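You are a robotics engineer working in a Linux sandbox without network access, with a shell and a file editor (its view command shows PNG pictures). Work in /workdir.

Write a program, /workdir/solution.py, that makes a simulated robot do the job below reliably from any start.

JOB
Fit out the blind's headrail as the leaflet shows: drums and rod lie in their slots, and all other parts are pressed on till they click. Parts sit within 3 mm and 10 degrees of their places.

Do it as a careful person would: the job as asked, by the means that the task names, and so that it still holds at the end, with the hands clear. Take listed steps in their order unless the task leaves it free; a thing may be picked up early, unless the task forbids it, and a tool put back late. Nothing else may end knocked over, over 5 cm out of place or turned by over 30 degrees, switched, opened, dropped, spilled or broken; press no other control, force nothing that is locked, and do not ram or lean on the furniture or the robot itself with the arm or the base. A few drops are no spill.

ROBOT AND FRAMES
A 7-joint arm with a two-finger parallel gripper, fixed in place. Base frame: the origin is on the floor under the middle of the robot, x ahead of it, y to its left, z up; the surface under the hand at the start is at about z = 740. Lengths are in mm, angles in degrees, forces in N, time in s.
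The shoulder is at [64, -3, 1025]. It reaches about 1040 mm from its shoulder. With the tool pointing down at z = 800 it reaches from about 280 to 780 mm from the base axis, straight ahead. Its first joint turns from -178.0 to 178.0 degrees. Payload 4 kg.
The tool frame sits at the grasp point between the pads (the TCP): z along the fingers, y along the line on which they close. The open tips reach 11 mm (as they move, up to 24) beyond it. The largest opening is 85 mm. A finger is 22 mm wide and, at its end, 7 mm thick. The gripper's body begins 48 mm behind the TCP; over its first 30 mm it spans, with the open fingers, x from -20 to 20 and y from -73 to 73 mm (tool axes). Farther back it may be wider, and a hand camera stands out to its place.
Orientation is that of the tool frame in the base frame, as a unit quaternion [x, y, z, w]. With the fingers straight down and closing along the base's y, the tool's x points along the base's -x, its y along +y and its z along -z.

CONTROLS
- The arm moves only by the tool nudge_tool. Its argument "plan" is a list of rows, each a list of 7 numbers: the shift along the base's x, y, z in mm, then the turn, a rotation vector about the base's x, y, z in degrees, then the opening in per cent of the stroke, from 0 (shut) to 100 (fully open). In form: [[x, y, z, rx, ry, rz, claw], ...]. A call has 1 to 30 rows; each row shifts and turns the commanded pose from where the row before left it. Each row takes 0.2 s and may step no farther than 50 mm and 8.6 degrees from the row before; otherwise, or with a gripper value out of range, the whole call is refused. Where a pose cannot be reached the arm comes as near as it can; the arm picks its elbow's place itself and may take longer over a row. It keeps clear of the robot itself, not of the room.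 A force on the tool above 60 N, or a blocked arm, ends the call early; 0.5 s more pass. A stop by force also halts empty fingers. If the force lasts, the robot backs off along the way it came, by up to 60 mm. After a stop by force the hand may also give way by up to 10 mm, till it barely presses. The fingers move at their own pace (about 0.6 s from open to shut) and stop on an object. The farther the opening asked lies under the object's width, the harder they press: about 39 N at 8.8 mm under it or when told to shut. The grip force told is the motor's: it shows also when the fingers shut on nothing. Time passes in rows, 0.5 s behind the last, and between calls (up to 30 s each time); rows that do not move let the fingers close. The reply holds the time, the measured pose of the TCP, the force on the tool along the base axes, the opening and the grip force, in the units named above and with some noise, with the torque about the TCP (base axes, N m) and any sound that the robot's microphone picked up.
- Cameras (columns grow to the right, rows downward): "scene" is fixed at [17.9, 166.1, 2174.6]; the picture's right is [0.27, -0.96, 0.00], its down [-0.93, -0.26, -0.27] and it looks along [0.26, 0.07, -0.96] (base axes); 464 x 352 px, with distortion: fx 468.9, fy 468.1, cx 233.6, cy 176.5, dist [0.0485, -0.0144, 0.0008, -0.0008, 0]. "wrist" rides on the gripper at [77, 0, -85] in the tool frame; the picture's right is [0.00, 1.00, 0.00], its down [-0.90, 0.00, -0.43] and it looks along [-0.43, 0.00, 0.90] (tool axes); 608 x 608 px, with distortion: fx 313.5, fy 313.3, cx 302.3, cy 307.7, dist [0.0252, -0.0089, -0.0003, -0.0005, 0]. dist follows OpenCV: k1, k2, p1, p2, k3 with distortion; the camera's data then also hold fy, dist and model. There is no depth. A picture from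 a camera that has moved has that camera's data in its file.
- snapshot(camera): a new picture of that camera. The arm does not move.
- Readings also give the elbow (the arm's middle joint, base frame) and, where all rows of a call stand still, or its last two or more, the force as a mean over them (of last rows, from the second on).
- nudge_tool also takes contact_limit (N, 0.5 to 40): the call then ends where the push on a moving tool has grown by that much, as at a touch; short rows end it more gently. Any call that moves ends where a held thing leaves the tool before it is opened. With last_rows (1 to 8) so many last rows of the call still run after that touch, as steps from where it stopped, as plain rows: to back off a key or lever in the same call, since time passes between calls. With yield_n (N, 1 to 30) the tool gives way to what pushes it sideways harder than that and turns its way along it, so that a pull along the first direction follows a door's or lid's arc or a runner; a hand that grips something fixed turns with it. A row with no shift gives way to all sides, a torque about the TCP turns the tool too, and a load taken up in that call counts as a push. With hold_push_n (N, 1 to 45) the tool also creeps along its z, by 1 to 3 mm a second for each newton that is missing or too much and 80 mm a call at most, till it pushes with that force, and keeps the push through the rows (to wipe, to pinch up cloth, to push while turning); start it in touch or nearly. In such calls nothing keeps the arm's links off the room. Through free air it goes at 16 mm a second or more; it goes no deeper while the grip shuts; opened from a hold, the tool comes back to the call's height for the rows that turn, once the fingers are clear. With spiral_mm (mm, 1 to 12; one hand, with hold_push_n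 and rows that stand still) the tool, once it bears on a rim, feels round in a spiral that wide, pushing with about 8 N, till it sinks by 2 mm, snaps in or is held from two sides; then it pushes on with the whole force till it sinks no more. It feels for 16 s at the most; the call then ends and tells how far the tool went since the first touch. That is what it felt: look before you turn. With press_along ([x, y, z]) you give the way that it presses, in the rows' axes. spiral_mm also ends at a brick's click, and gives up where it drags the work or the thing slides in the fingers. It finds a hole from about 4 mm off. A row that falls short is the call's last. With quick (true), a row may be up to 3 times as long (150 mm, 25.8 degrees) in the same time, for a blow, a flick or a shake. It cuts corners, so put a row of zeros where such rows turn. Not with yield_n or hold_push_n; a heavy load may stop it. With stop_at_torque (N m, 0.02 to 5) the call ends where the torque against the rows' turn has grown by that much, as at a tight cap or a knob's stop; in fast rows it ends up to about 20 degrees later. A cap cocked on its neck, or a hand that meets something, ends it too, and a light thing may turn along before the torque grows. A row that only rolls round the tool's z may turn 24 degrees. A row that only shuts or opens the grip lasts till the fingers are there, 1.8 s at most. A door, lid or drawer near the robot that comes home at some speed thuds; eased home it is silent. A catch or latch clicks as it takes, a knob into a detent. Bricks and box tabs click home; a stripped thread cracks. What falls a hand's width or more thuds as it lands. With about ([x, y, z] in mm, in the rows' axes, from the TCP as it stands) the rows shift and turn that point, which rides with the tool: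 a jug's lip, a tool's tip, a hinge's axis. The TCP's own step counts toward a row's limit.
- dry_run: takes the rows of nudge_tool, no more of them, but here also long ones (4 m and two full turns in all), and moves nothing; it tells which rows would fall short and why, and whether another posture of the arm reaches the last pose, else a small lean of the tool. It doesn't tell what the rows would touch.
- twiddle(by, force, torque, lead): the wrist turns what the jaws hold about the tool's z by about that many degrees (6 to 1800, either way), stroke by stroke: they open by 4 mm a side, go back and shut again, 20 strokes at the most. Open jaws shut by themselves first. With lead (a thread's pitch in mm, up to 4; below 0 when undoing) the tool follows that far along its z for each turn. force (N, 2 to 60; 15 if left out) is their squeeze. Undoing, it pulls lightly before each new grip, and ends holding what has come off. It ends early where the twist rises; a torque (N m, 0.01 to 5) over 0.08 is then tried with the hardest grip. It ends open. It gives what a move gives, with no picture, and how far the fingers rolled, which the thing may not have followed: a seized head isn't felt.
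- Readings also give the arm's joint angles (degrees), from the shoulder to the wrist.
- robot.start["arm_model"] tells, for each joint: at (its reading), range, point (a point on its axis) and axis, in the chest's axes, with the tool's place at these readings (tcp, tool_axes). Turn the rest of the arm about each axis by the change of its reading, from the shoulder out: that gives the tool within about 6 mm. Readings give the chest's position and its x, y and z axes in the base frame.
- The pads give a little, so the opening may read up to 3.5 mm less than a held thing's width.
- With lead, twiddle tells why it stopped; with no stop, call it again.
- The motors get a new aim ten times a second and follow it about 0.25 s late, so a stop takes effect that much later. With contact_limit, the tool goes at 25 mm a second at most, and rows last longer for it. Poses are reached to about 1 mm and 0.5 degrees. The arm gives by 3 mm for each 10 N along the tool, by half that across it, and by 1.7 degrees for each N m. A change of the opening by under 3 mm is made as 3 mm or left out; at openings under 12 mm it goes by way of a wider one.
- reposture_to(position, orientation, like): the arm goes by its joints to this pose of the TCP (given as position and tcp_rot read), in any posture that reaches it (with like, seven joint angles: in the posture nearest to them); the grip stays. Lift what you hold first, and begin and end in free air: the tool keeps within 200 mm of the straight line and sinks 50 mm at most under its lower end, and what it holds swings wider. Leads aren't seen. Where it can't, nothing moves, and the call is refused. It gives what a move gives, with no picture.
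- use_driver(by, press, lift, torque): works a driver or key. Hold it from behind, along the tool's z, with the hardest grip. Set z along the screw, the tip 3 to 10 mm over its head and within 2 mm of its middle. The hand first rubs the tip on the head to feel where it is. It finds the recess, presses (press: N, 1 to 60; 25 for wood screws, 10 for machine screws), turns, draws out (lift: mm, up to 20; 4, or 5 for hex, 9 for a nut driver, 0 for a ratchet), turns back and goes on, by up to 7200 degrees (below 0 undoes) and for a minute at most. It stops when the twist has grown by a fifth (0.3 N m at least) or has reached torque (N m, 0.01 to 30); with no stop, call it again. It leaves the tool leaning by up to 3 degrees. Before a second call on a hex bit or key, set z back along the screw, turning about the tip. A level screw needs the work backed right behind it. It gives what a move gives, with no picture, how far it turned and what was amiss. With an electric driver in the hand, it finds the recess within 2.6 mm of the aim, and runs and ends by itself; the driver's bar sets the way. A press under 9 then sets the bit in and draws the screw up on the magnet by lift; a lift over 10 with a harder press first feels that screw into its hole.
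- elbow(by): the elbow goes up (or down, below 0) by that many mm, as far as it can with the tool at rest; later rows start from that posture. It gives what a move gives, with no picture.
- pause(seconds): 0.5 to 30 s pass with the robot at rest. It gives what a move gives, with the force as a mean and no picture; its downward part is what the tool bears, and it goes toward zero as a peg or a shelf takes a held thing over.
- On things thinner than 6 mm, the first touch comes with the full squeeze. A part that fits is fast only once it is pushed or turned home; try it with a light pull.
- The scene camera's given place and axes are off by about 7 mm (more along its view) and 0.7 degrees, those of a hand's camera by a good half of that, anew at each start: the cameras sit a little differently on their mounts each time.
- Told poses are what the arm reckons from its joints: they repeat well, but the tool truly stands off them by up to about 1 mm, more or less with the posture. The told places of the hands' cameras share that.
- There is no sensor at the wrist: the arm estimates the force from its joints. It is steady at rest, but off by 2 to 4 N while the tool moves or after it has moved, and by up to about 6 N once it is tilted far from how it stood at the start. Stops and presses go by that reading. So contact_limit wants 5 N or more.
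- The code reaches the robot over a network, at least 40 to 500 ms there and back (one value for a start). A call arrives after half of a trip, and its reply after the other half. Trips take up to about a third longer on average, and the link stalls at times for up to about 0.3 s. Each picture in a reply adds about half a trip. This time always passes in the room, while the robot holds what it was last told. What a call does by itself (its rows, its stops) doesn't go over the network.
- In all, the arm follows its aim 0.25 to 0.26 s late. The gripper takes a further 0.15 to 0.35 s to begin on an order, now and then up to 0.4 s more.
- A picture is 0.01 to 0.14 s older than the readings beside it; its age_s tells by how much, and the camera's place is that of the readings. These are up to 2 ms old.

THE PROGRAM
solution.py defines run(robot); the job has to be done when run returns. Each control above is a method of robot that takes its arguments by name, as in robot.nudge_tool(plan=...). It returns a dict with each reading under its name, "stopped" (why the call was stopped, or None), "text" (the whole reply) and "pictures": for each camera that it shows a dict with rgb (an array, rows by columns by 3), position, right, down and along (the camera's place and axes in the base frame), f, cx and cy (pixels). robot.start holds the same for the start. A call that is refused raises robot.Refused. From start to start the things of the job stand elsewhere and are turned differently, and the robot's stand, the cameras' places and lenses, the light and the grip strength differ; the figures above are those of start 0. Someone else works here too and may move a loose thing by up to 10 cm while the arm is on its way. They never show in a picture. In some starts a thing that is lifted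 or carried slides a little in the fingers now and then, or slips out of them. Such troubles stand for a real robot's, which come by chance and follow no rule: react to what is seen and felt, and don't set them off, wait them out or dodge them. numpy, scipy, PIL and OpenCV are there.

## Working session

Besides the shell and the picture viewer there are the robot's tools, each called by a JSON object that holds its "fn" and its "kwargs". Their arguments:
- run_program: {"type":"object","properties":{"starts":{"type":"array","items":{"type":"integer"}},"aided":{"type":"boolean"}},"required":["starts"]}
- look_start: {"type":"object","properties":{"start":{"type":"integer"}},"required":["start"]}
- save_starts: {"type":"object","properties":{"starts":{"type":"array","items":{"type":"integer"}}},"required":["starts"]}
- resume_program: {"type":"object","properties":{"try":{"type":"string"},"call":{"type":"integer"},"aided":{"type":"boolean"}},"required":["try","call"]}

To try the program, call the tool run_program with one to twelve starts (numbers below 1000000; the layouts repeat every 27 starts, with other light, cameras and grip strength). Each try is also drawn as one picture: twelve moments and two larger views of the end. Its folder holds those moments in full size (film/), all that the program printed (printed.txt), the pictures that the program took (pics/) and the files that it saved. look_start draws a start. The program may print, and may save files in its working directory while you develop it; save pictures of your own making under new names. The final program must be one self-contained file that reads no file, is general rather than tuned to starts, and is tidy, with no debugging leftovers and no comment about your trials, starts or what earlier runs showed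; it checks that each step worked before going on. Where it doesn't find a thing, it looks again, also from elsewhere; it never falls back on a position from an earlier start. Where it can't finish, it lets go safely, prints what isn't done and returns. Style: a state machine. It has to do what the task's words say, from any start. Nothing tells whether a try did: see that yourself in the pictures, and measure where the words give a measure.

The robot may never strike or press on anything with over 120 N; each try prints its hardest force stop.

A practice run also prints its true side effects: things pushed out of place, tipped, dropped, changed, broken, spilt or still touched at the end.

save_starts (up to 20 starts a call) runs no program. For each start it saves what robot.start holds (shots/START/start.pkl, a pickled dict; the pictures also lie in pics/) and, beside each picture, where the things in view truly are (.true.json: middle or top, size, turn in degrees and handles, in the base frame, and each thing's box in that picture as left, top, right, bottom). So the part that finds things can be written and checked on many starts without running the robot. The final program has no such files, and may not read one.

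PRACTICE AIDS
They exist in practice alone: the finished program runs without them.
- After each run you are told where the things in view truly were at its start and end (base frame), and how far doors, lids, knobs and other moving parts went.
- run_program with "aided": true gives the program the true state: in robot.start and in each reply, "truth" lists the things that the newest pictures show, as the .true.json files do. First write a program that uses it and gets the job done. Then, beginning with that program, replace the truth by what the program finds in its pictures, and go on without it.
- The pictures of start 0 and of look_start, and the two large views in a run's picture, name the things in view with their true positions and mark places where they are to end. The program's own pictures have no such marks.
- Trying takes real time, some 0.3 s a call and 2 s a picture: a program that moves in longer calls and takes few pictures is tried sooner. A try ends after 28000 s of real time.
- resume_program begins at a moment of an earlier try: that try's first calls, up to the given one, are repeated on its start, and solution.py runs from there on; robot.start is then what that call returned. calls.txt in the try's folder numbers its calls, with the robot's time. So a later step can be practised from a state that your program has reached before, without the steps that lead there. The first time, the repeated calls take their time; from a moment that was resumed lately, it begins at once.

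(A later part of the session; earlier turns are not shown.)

View /workdir/tmp/a.png

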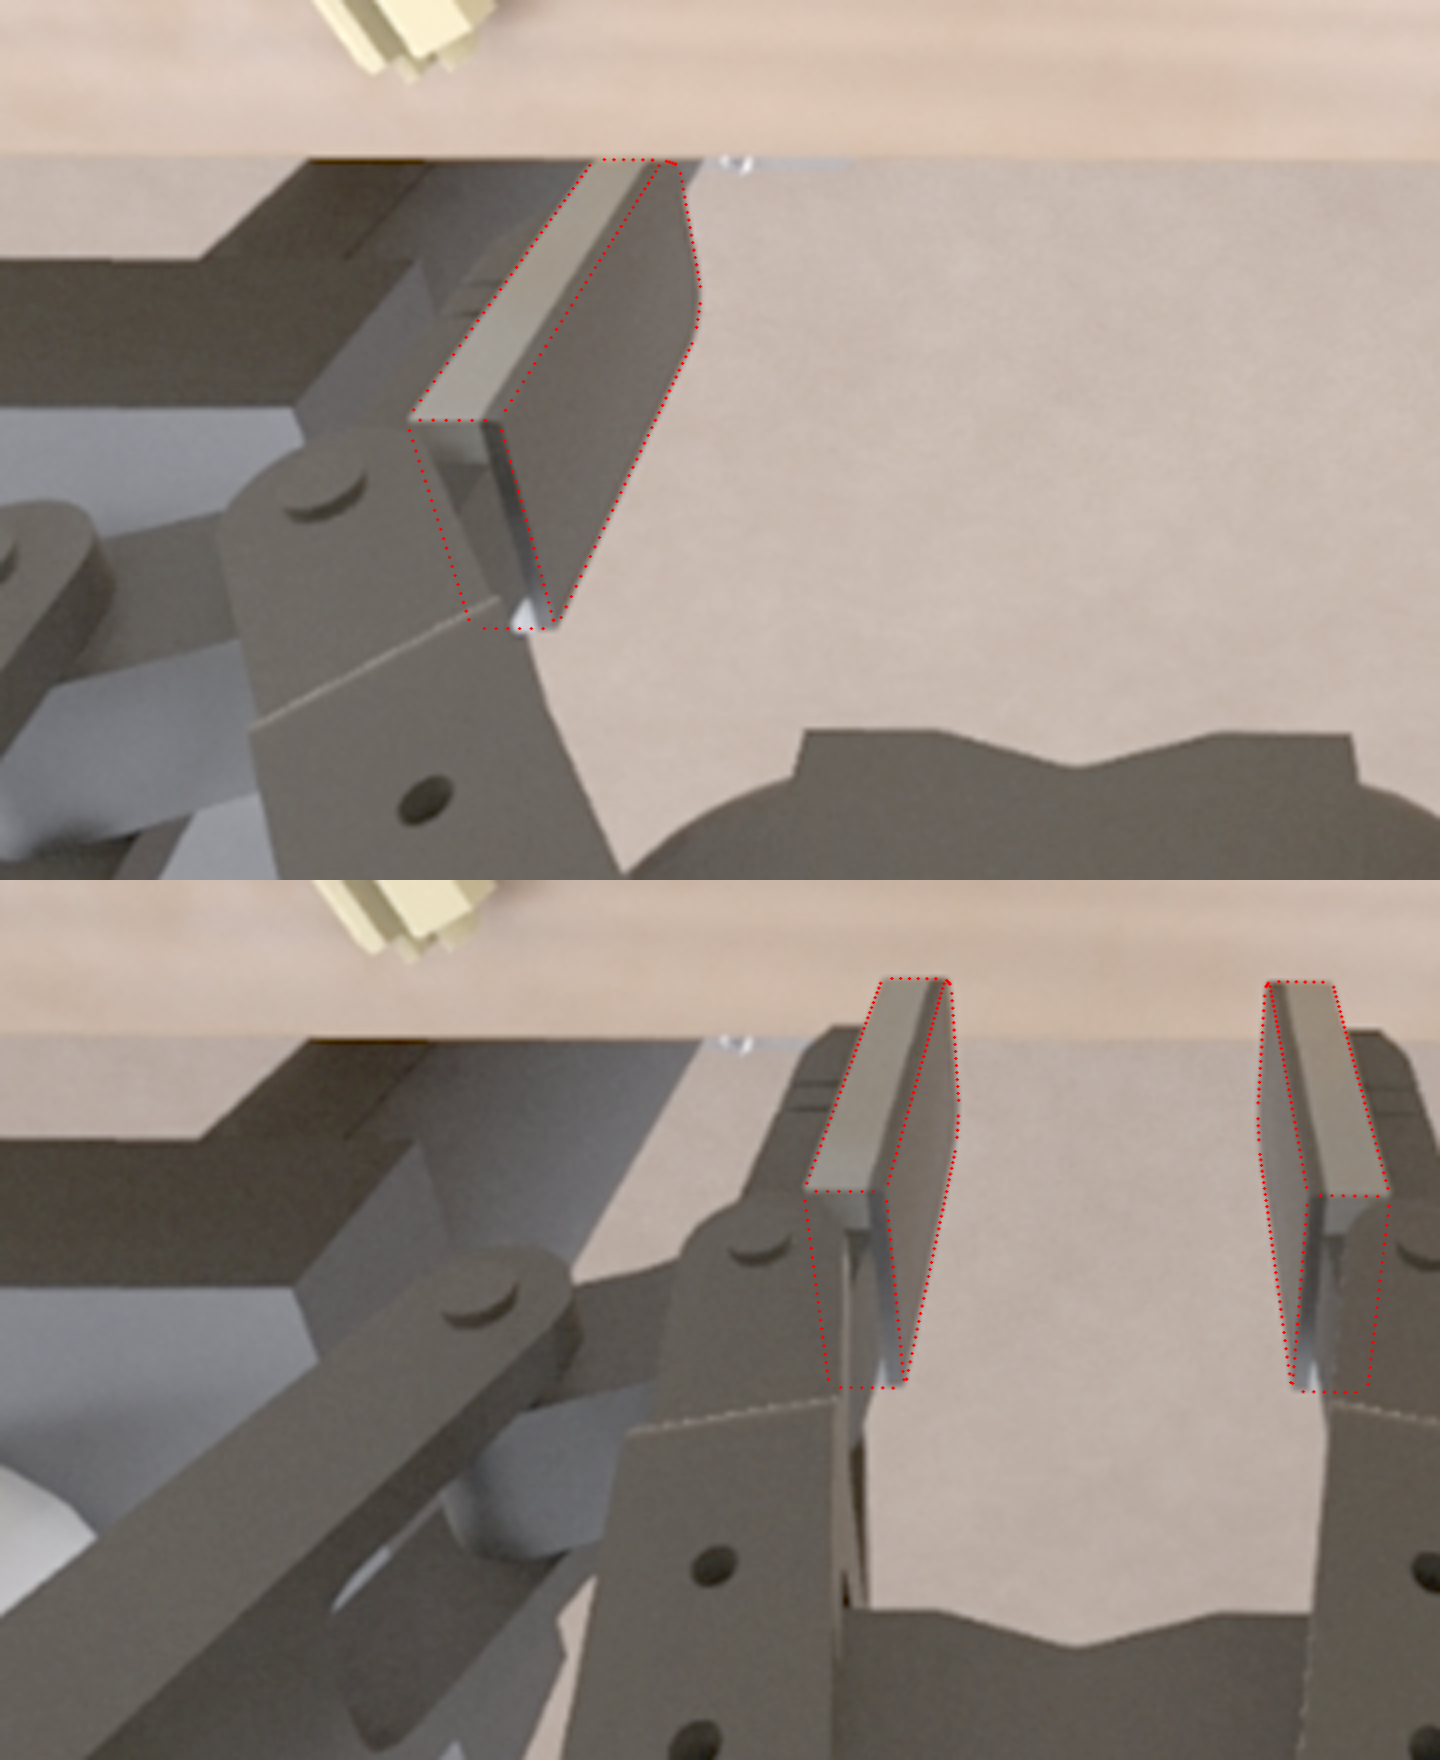

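View /workdir/tmp/c.png

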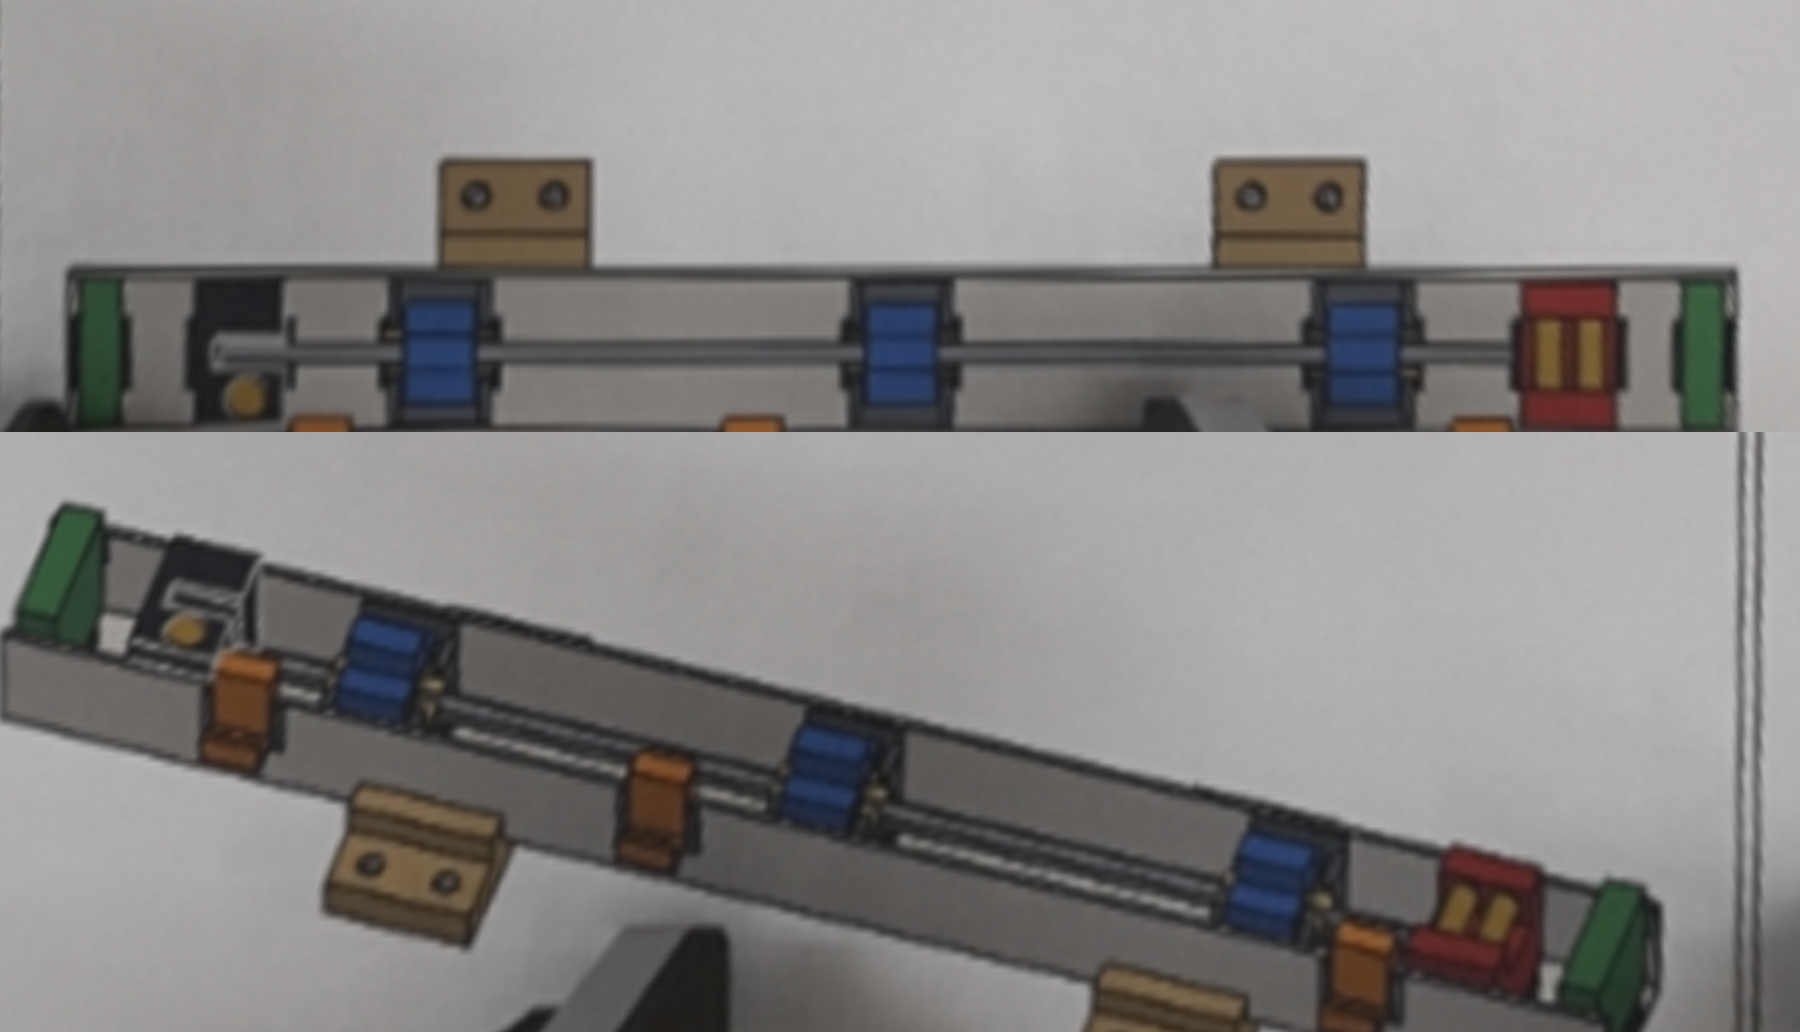

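```bash
cd /workdir; ls; ls dev tmp runs; cat tmp/cam.py; cat tmp/lib.py
```

```text
dev
pics
runs
shots
solution.py
start0
tmp
dev:
fit0.py
fit1.py
fit2.py
fit3.py

runs:
002_start1
004_start4
005_start4
006_start4

tmp:
a.png
b.png
ba.py
c.png
cal4.npy
cal4b.npy
cam.py
crops.py
lib.py
o.py
p0.png
p1.png
p2.png
p3.png
p4.png
p5.png
p6.png
scenes.png
w0.png
import numpy as np, cv2, pickle, json
def K(p): return np.array([[p['f'],0,p['cx']],[0,p.get('fy',p['f']),p['cy']],[0,0,1.]])
def Rc(p): return np.array([p['right'],p['down'],p['along']],float)
def ray(p,uv):
    n=cv2.undistortPoints(np.array(uv,float).reshape(-1,1,2),K(p),np.array(p['dist'],float)).reshape(-1,2)
    return np.c_[n,np.ones(len(n))]@Rc(p)
def onz(p,uv,z):
    d=ray(p,uv);o=np.array(p['position']);return o+d*((z-o[2])/d[:,2:3])
def proj(p,X):
    X=np.array(X,float).reshape(-1,3);c=(X-np.array(p['position']))@Rc(p).T
    return cv2.projectPoints(c,np.zeros(3),np.zeros(3),K(p),np.array(p['dist'],float))[0].reshape(-1,2)
def load(path):
    p=json.load(open(path.replace('.png','.json')));p['rgb']=cv2.imread(path)[:,:,::-1].copy();return p
def tri(obs):
    A=np.zeros((3,3));b=np.zeros(3)
    for p,uv in obs:
        d=ray(p,[uv])[0];d/=np.linalg.norm(d);M=np.eye(3)-np.outer(d,d);A+=M;b+=M@np.array(p['position'])
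    X=np.linalg.solve(A,b)
    return X,[np.round(proj(p,X)[0]-uv,1) for p,uv in obs]
from scipy.spatial.transform import Rotation as Rot
def fix(p,x):
    q=dict(p);R=Rot.from_matrix(Rc(p).T).as_matrix();q['position']=np.array(p['position'])+R@x[:3];R=R@Rot.from_rotvec(np.array(x[3:6])*1e-2).as_matrix()
    q['right'],q['down'],q['along']=R.T;return q
def ortho(p,o,ex,ey,w,h,s,grid=5):
    xs=(np.arange(int(w*s))+.5)/s-w/2;ys=h/2-(np.arange(int(h*s))+.5)/s
    X=np.array(o,float)+xs[None,:,None]*np.array(ex)+ys[:,None,None]*np.array(ey)
    uv=proj(p,X.reshape(-1,3)).reshape(len(ys),len(xs),2).astype(np.float32)
    im=cv2.remap(p['rgb'][:,:,::-1],uv[...,0],uv[...,1],cv2.INTER_CUBIC)
    if grid:
        g=im.copy()
        for k in range(-int(w/2/grid),int(w/2/grid)+1):
            x=int((k*grid+w/2)*s);cv2.line(g,(x,0),(x,len(ys)),(255,255,0) if k else (0,255,255),1)
            if k%2==0: cv2.putText(im,str(k*grid),(x,12),0,.4,(255,255,255),1)
        for k in range(-int(h/2/grid),int(h/2/grid)+1):
            y=int((-k*grid+h/2)*s);cv2.line(g,(0,y),(len(xs),y),(255,255,0) if k else (0,255,255),1)
            if k%2==0: cv2.putText(im,str(k*grid),(0,y),0,.4,(255,255,255),1)
        im=cv2.addWeighted(im,.75,g,.25,0)
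    return im
import numpy as np, cv2, pickle
from scipy.spatial.transform import Rotation as Rot
def unit(v):
    v=np.asarray(v,float);return v/np.linalg.norm(v)
def frame(z,x):
    z=unit(z);x=unit(np.asarray(x,float)-z*np.dot(x,z));return np.c_[x,np.cross(z,x),z]
def Rz(a): return Rot.from_euler('z',a,degrees=True).as_matrix()
def rv(w): return cv2.Rodrigues(np.asarray(w,float))[0]
class Kin:
    def __init__(s,start):
        m=start['arm_model'];c=np.array(start['chest position']);s.at=np.array(m['at']);s.rng=np.array(m['range'])
        s.pt=np.array(m['point'])+c;s.ax=np.array(m['axis']);s.ax/=np.linalg.norm(s.ax,axis=1)[:,None]
        s.p0=np.array(m['tcp'])+c;s.R0=Rot.from_quat(start['tcp_rot']).as_matrix()
    def fk(s,q):
        R=np.eye(3);t=np.zeros(3);P=[];A=[]
        for a,p,d in zip(s.ax,s.pt,np.radians(q-s.at)):
            P.append(R@p+t);A.append(R@a);E=rv(a*d);t=t+R@(p-E@p);R=R@E
        return R@s.p0+t,R@s.R0,np.array(P),np.array(A)
    def solve(s,p,R,q):
        q=np.array(q,float);free=[0,1,3,4,5,6]
        for _ in range(60):
            pp,RR,P,A=s.fk(q);e=np.r_[(p-pp)/300,Rot.from_matrix(R@RR.T).as_rotvec()]
            if np.linalg.norm(e)<1e-3:
                return (q+180)%360-180
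            J=np.vstack([np.cross(A,pp-P).T/300,A.T])[:,free]
            d=J.T@np.linalg.solve(J@J.T+1e-3*np.eye(6),e);d*=min(1,.5/np.abs(d).max());q[free]+=np.degrees(d)
        return None
    def ik(s,p,R):
        best=None
        az=-np.degrees(np.arctan2(p[1],p[0]-s.pt[0][0]))*np.sign(-s.ax[0][2])
        for q3 in (0,25,-25,50,-50):
            for q6 in (70,-40):
                q=s.solve(p,R,[az,35,q3,85,0,q6,0])
                if q is None: continue
                m=np.minimum(q-s.rng[:,0],s.rng[:,1]-q).min()
                if m>4:
                    sc=min(m,25)-abs(q3)*.2
                    if best is None or sc>best[0]: best=(sc,q)
            if best and best[0]>15: break
        return None if best is None else best[1]
class Arm:
    def __init__(s,robot):
        s.r=robot;s.k=Kin(robot.start);s.take(robot.start);s.claw=100.
    def take(s,r):
        s.last=r;s.p=np.array(r['position'],float);s.R=Rot.from_quat(r['tcp_rot']).as_matrix();s.q=np.array(r['joint angles'])
    def rows(s,p,R,claw,step=45,ang=8):
        d=np.asarray(p,float)-s.p;w=Rot.from_matrix(R@s.R.T).as_rotvec(degrees=True)
        n=int(max(1,np.ceil(np.linalg.norm(d)/step),np.ceil(np.linalg.norm(w)/ang)))
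        return [[*(d/n),*(w/n),claw] for _ in range(n)]
    def go(s,p=None,R=None,claw=None,step=45,still=0,**kw):
        p=s.p if p is None else np.asarray(p,float);R=s.R if R is None else R
        s.claw=s.claw if claw is None else claw
        rows=s.rows(p,R,s.claw,step)+[[0,0,0,0,0,0,s.claw]]*still
        rows=[[float(x) for x in r] for r in rows]
        for i in range(0,len(rows),30):
            r=s.r.nudge_tool(plan=rows[i:i+30],**kw)
            if r['stopped']: break
        s.take(r)
        if r['stopped']: print('STOP',r['stopped'])
        e=np.array(s.last['position'])-p
        if np.linalg.norm(e)>2: print('off',e,r['text'])
        return s.last
    def jump(s,p,R):
        q=s.k.ik(p,R)
        if q is None:
            print('no ik',p);return None
        try: r=s.r.reposture_to(position=[float(x) for x in p],orientation=[float(x) for x in Rot.from_matrix(R).as_quat()],like=[float(x) for x in q])
        except s.r.Refused as e:
            print('refused',e);return None
        s.take(r);print('jump',r['t'],np.round(s.p-p,1),np.round(q),r['joint angles'],r['stopped'])
        return r
    def snap(s,c='wrist'):
        return s.r.snapshot(camera=c)['pictures'][c]
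CAM=np.array([77,0,-85.])
```

```bash
cd /workdir; cat dev/fit0.py; cat dev/fit2.py; cat dev/fit3.py
```

```text
# offline shape measuring
import sys;sys.path.insert(0,'tmp')
from cam import *
from scipy.spatial import ConvexHull
from scipy.optimize import least_squares
def prism(prof,a,b,axis=0):
    prof=np.array(prof,float);n=len(prof)
    V=np.vstack([np.insert(prof,axis,a,axis=1),np.insert(prof,axis,b,axis=1)])
    E=[(i,(i+1)%n) for i in range(n)]+[(n+i,n+(i+1)%n) for i in range(n)]+[(i,n+i) for i in range(n)]
    return V,np.array(E)
def box(x0,x1,y0,y1,z0,z1): return prism([(y0,z0),(y1,z0),(y1,z1),(y0,z1)],x0,x1)
def mir(pc,ax):
    V=pc[0].copy();V[:,ax]*=-1;return V,pc[1]
def both(ps,ax): return ps+[mir(p,ax) for p in ps]
def planes(V): return np.unique(np.round(ConvexHull(V).equations,6),axis=0)
class Shape:
    def __init__(s,pieces,step=1.5,extra=()):
        s.pl=[planes(V) for V,E in pieces];allp=list(pieces)+list(extra)
        s.V=np.vstack([V for V,E in allp]);A=[];B=[];T=[];o=0;X=[]
        for k,(V,E) in enumerate(allp):
            for i,j in E:
                L=np.linalg.norm(V[i]-V[j]);n=int(L/step)
                if L<2.5: continue
                for t in np.linspace(1/L,1-1/L,max(n,1)) if n>1 else [.5]: A.append(o+i);B.append(o+j);T.append(t);X.append(k>=len(pieces))
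            o+=len(V)
        s.A,s.B,s.T=np.array(A),np.array(B),np.array(T);P,D=s.pts(s.V)
        u=np.cross(D,[.3,.5,.81]);u/=np.linalg.norm(u,axis=1)[:,None];v=np.cross(D,u)
        fill=np.mean([s.inside(P+.2*(np.cos(a)*u+np.sin(a)*v)) for a in np.arange(24)*np.pi/12+.01],0)
        k=((abs(fill-.5)>.07)&(fill<.9))|np.array(X);s.A,s.B,s.T=s.A[k],s.B[k],s.T[k]
    def pts(s,V):
        D=V[s.B]-V[s.A];return V[s.A]+D*s.T[:,None],D/np.linalg.norm(D,axis=1)[:,None]
    def inside(s,P): return np.any([(P@p[:,:3].T+p[:,3]).max(1)<0 for p in s.pl],0)
    def hidden(s,P,eye):
        d=eye-P;L=np.linalg.norm(d,axis=1);d=d/L[:,None];h=np.zeros(len(P),bool)
        for p in s.pl:
            a=P@p[:,:3].T+p[:,3]+.02;b=d@p[:,:3].T;b[abs(b)<1e-9]=1e-9;t=-a/b
            h|=np.where(b<0,t,0).max(1)+.02<np.where(b>0,t,1e4).min(1)
        return h
def search(p,uv,nn,R):
    im=p.setdefault('im',cv2.GaussianBlur(np.sqrt(p['rgb'].astype(np.float32)/255),(0,0),.5))
    ts=np.arange(-R-1,R+1.01,.25);tg=np.c_[-nn[:,1],nn[:,0]];prof=0
    for k in (-1,0,1):
        X=(uv[:,None]+nn[:,None]*ts[None,:,None]+k*tg[:,None]).astype(np.float32)
        prof=prof+cv2.remap(im,X[...,0],X[...,1],cv2.INTER_CUBIC)/3
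    g=np.linalg.norm(prof[:,6:]-prof[:,:-6],axis=2);ts=ts[3:-3]
    pk=(g[:,1:-1]>g[:,2:])&(g[:,1:-1]>=g[:,:-2])
    sc=np.where(pk,np.minimum(g[:,1:-1],.15)*np.exp(-.5*(ts[1:-1]/(R*.6))**2),0);i=sc.argmax(1)+1;r=np.arange(len(uv))
    a,b,c=g[r,i-1],g[r,i],g[r,i+1];off=.5*(a-c)/np.minimum(a-2*b+c,-1e-9)
    return ts[i]+.25*np.clip(off,-1,1),np.where(sc.max(1)>0,b,0)
def pj(p,X):
    c=(X-p['position'])@Rc(p).T;x,y=c[:,0]/c[:,2],c[:,1]/c[:,2];k1,k2,p1,p2,_=p['dist'];r=x*x+y*y;f=1+k1*r+k2*r*r
    return np.c_[p['f']*(x*f+2*p1*x*y+p2*(r+2*x*x))+p['cx'],p['fy']*(y*f+p1*(r+2*y*y)+2*p2*x*y)+p['cy']]
def cradle(w=49,t=3.5,b=3,n=7,zn=14,c=2,L=34,h=30):
    return [box(-L/2,L/2,-w/2,w/2,0,b)]+both([box(L/2-t,L/2,-w/2,w/2,b,zn)]+both([prism([(n,zn),(w/2,zn),(w/2,h),(n+c,h),(n,h-c)],L/2-t,L/2)],1),0)
def gear(w=49,L=30,h=46,n=3.5,zs=18,c=2,cb=1.5,t=5):
    return [prism([(-w/2+cb,0),(w/2-cb,0),(w/2,cb),(w/2,zs),(-w/2,zs),(-w/2,cb)],-L/2,L/2),box(-L/2,-L/2+t,-n,n,zs,h-c)]+both([prism([(n,zs),(w/2,zs),(w/2,h),(n+c,h),(n,h-c)],-L/2,L/2)],1)
def lock(w=49,L=32,h=46,zs=30,t=12):
    return [box(-L/2,L/2,-w/2,w/2,0,zs)]+both([box(-L/2,L/2,w/2-t,w/2,zs,h)],1)
def clip(w=34,L=24,h=33,t=3,zl=18,zp=21,k=6,kl=24,c=1.8):
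    return [box(-L/2,L/2,-w/2,w/2,zl,zp),box(-kl/2,kl/2,-k,k,zp,h)]+both([prism([(w/2-t+c,0),(w/2,0),(w/2,zl),(w/2-t,zl),(w/2-t,c)],-L/2,L/2)],1)
def brace(w=50,L=14,h=48): return [box(-L/2,L/2,-w/2,w/2,0,h)]
def hook(L=20,h=30,n=1.7,k=4.7,zl=18,c=1.5,o=18,t=3,zp=11):
    return [box(-L/2,L/2,-k,k,zl,h),box(-L/2,L/2,-o,-k,0,t),box(-L/2,L/2,-o,-o+t,t,zp)]+both([prism([(n+c,0),(k,0),(k,zl),(n,zl),(n,c)],-L/2,L/2)],1)
def drum(r=13.5,L=25,H=38,n=3.5,q=7.2,zs=-3.5):
    def o(r,a,b):
        e=r*np.tan(np.pi/8);
        if e>n: return both([prism([(n,-r),(e,-r),(r,-e),(r,e),(e,r),(n,r)],a,b)],1)+[box(a,b,-n,n,-r,zs)]
        return both([prism([(n,-r-e+n),(r,-e),(r,e),(n,r+e-n)],a,b)],1)+[box(a,b,-n,n,-r,zs)]
    return [(V+[0,0,r],E) for V,E in o(r,-L/2,L/2)+both(o(q,L/2,H/2),0)]
import inspect
def defaults(f): return {k:float(v.default) for k,v in inspect.signature(f).parameters.items()}
LIE=np.array([[0,0,-1],[0,1,0],[1,0,0.]])
def Rz(a): return Rot.from_euler('z',a,degrees=True).as_matrix()
def draw(p,sh,V,R,t,h=80,size=450):
    P,D=sh.pts(V);vis=~sh.hidden(P,R.T@(p['position']-t));uv=pj(p,P[vis]@R.T+t);u,v=(uv.min(0)+uv.max(0))/2;k=size/2/h
    M=np.array([[k,0,size/2-u*k],[0,k,size/2-v*k]]);o=cv2.warpAffine(p['rgb'][:,:,::-1],M,(size,size),flags=cv2.INTER_CUBIC)
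    for x in uv*k+M[:,2]: cv2.circle(o,tuple(int(round(a*8)) for a in x),8,(0,255,0),-1,cv2.LINE_AA,3)
    return o
import sys;sys.path.insert(0,'dev')
from fit0 import *
NS=(37,39,42,44,46,49,51,53,56,58,61,66,69,71,74,76);cal=np.load('tmp/cal4b.npy')
P=[fix(load(f'runs/005_start4/pics/{n:03d}_wrist.png'),cal) for n in NS]
def rect(x0,x1,z0,z1,y):
    return np.array([[x0,y,z0],[x1,y,z0],[x1,y,z1],[x0,y,z1.__float__()]]),np.array([(0,1),(1,2),(2,3),(3,0)])
par=dict(L=280,wi=25.8,wo=28.4,zf=18,zt=57,zb=16,rw=12,rt=1.5,rh=7,e0=-269,e1=269,g=-222,c0=-155,c1=0,c2=155,l=223,ge=8.7,gg=16.7,gc=18.7,gl=17.7,
 hx0=-130,hx1=130,hw=25,hy=65,hz=15,jy=40,jz=26,k0=-195,k1=-50,k2=195,kg=12,kt=1.0,kd=3,kz0=38,kz1=57,
 la=17,lb=16,le=10,lex=-270,lex1=270,lz0=41,lz1=53,
 rx=150,rwid=7.5,ry=107,ry0=90,ry1=130,rz=16,rg=0)
par={k:float(v) for k,v in par.items()}
def rail(p):
    g=type('o',(),p);ps=[box(-g.L,g.L,-g.wo,g.wo,g.zb,g.zf)]+both([box(-g.L,g.L,g.wi,g.wo,g.zf,g.zt)],1)
    for c,d in ((g.e0,g.ge),(g.e1,g.ge),(g.g,g.gg),(g.c0,g.gc),(g.c1,g.gc),(g.c2,g.gc),(g.l,g.gl)):
        for s in (-1,1): ps.append(box(c+s*d-g.rt,c+s*d+g.rt,-g.rw,g.rw,g.zf,g.zf+g.rh))
    for c in (g.k0,g.k1,g.k2):
        for s in (-1,1): ps.append(box(c+s*g.kg-g.kt,c+s*g.kg+g.kt,-g.wo-g.kd,-g.wo,g.kz0,g.kz1))
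    for c in (g.hx0,g.hx1):
        ps+=[box(c-g.hw,c+g.hw,-g.hy,g.hy,0,g.hz)]+both([box(c-g.hw,c+g.hw,g.wo,g.jy,g.hz,g.jz)],1)
    ps+=both([box(g.rx-g.rwid,g.rx+g.rwid,g.ry0,g.ry-g.rg,0,g.rz),box(g.rx-g.rwid,g.rx+g.rwid,g.ry+g.rg,g.ry1,0,g.rz)],0)
    ex=[rect(c-w,c+w,g.lz0,g.lz1,g.wi-.1) for c,w in ((g.lex,g.le),(g.lex1,g.le),(g.g,g.lb),(g.l,g.lb),(g.c0,g.la),(g.c1,g.la),(g.c2,g.la))]
    return ps,ex
keys=list(par);p0=np.array([par[k] for k in keys]);N=len(P)
x=np.r_[494.8,-79.5,-89.93,np.zeros(3*N),p0]
def unpack(x): return Rz(x[2]),np.array([x[0],x[1],740]),x[3:3+3*N].reshape(-1,3),dict(zip(keys,x[3+3*N:]))
def cam(i,dv):
    q=dict(P[i]);q['position']=q['position']+dv[i];return q
for it,Rr in enumerate((3,2,2,1.5,1.5,1.5,1.5)):
    R,t,dv,pr=unpack(x);ps,ex=rail(pr);sh=Shape(ps,2.5,ex);Pm,D=sh.pts(sh.V);obs=[]
    for i in range(N):
        q=cam(i,dv);uv=pj(q,Pm@R.T+t);ok=(uv>10).all(1)&(uv[:,0]<598)&(uv[:,1]<340)&((Pm@R.T+t-q['position'])@q['along']>60)&(np.linalg.norm(Pm@R.T+t-q['position'],axis=1)<330);idx=np.where(ok)[0];idx=idx[~sh.hidden(Pm[idx],R.T@(q['position']-t))]
        uv=uv[idx];tg=pj(q,(Pm[idx]+D[idx])@R.T+t)-uv;tg/=np.linalg.norm(tg,axis=1)[:,None];nn=np.c_[-tg[:,1],tg[:,0]]
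        d,g=search(q,uv,nn,Rr);P[i]['im']=q['im'];w=np.clip(g/.06,0,1)*(g>.02);obs.append((idx,uv+nn*d[:,None],nn,w))
    def res(x):
        R,t,dv,pr=unpack(x);ps,ex=rail(pr);W=sh.pts(np.vstack([v for v,e in ps+ex]))[0]@R.T+t
        return np.r_[np.concatenate([((pj(cam(i,dv),W[o[0]])-o[1])*o[2]).sum(1)*o[3] for i,o in enumerate(obs)]),dv.ravel()*8,(x[3+3*N:]-p0)*.3]
    r0=res(x);J=np.array([(res(x+np.eye(len(x))[j]*1e-3)-r0)/1e-3 for j in range(len(x))]).T;n=sum(len(o[0]) for o in obs);dx=np.zeros(len(x))
    for _ in range(8):
        r=r0+J@dx;w=1/(1+(r/(Rr*.25))**2);w[n:]=1;dx=-np.linalg.solve(J.T@(J*w[:,None]),J.T@(w*r0))
    x=x+dx;print(it,np.median(abs(r[:n][r0[:n]!=0])),np.round(x[:3],2))
R,t,dv,pr=unpack(x);print({k:round(float(v),1) for k,v in pr.items()});print(np.round(dv,1).tolist())
ps,ex=rail(pr);sh=Shape(ps,2.5,ex);Pm,D=sh.pts(sh.V);ims=[]
for n in (39,53,61,76):
    i=NS.index(n);q=cam(i,dv);ok=~sh.hidden(Pm,R.T@(q['position']-t))&((Pm@R.T+t-q['position'])@q['along']>90);uv=pj(q,Pm[ok]@R.T+t)
    x0,y0={39:(200,0),53:(120,0),61:(170,20),76:(160,30)}[n]
    o=cv2.resize(q['rgb'][y0:y0+280,x0:x0+300,::-1],None,fx=3,fy=3,interpolation=cv2.INTER_CUBIC)
    for u in (uv-[x0,y0])*3+1:
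        if abs(u).max()<2000: cv2.circle(o,tuple(int(round(a*8)) for a in u),8,(0,0,255),-1,cv2.LINE_AA,3)
    ims.append(o)
cv2.imwrite('tmp/b.png',np.vstack([np.hstack(ims[:2]),np.hstack(ims[2:])]))
import sys;sys.path.insert(0,'dev')
from fit0 import *
cal=np.load('tmp/cal4b.npy')
NS={21:85.2,4:68.4,6:51.2,9:34,11:17.2,14:8.4}
s=.43;c=np.sqrt(1-s*s)
P=[]
for n in NS:
    p=load(f'runs/006_start4/pics/{n:03d}_wrist.png');p.update(position=np.array([76.85,0,-84.6]),right=[0,1,0],down=[-c,0,-s],along=[-s,0,c]);P.append(fix(p,cal))
print(P[0]['position'])
par=dict(x0=-11,x1=11,t=7.5,dy=0,dw=0,L=37.5,c=1.5,cz=5,**{f'z{i}':11+np.sqrt(57.5**2-(37-(85.4-w)/2)**2)-44 for i,w in enumerate(NS.values())})
def pads(p,i,w):
    g=type('o',(),p);z=p[f'z{i}'];pr=[(g.x0,z-g.L),(g.x1,z-g.L),(g.x1,z-g.cz),(g.x1-g.c,z),(g.x0+g.c,z),(g.x0,z-g.cz)]
    return [(V+[0,g.dy,0],E) for V,E in both([prism(pr,w/2+g.dw,w/2+g.t,1)],1)]
keys=list(par);x=p0=np.array([float(par[k]) for k in keys]);W=list(NS.values());print(np.round(x,1))
for Rr in (6,5,4,3,2,2,2):
    pr=dict(zip(keys,x));obs=[];SH=[]
    for i,q in enumerate(P):
        sh=Shape(pads(pr,i,W[i]),1);Pm,D=sh.pts(sh.V);idx=np.where(~sh.hidden(Pm,q['position'])&((Pm[:,0]>0)|(Pm[:,2]>pr[f'z{i}']-20)))[0];SH.append(sh)
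        uv=pj(q,Pm[idx]);tg=pj(q,Pm[idx]+D[idx])-uv;tg/=np.linalg.norm(tg,axis=1)[:,None];nn=np.c_[-tg[:,1],tg[:,0]];d,g=search(q,uv,nn,Rr);obs.append((idx,uv+nn*d[:,None],nn,np.clip(g/.06,0,1)*(g>.02)))
    def res(x):
        pr=dict(zip(keys,x));return np.r_[np.concatenate([((pj(P[i],SH[i].pts(np.vstack([v for v,e in pads(pr,i,W[i])]))[0][o[0]])-o[1])*o[2]).sum(1)*o[3] for i,o in enumerate(obs)]),(x-p0)*.3]
    r=least_squares(res,x,loss='cauchy',f_scale=Rr*.25);x=r.x
print(dict(zip(keys,np.round(x,2).tolist())),np.median(abs(r.fun)))
ims=[]
for i in (0,3):
    q=P[i];sh=SH[i];Pm,D=sh.pts(sh.V);uv=pj(q,Pm[~sh.hidden(Pm,q['position'])]);o=cv2.resize((255*(q['rgb'][310:530,20:380,::-1]/255)**.5).astype(np.uint8),None,fx=4,fy=4,interpolation=cv2.INTER_CUBIC)
    for u in (uv-[20,310])*4+1.5: cv2.circle(o,tuple(int(round(a*8)) for a in u),8,(0,0,255),-1,cv2.LINE_AA,3)
    ims.append(o)
cv2.imwrite('tmp/a.png',np.vstack(ims))
```

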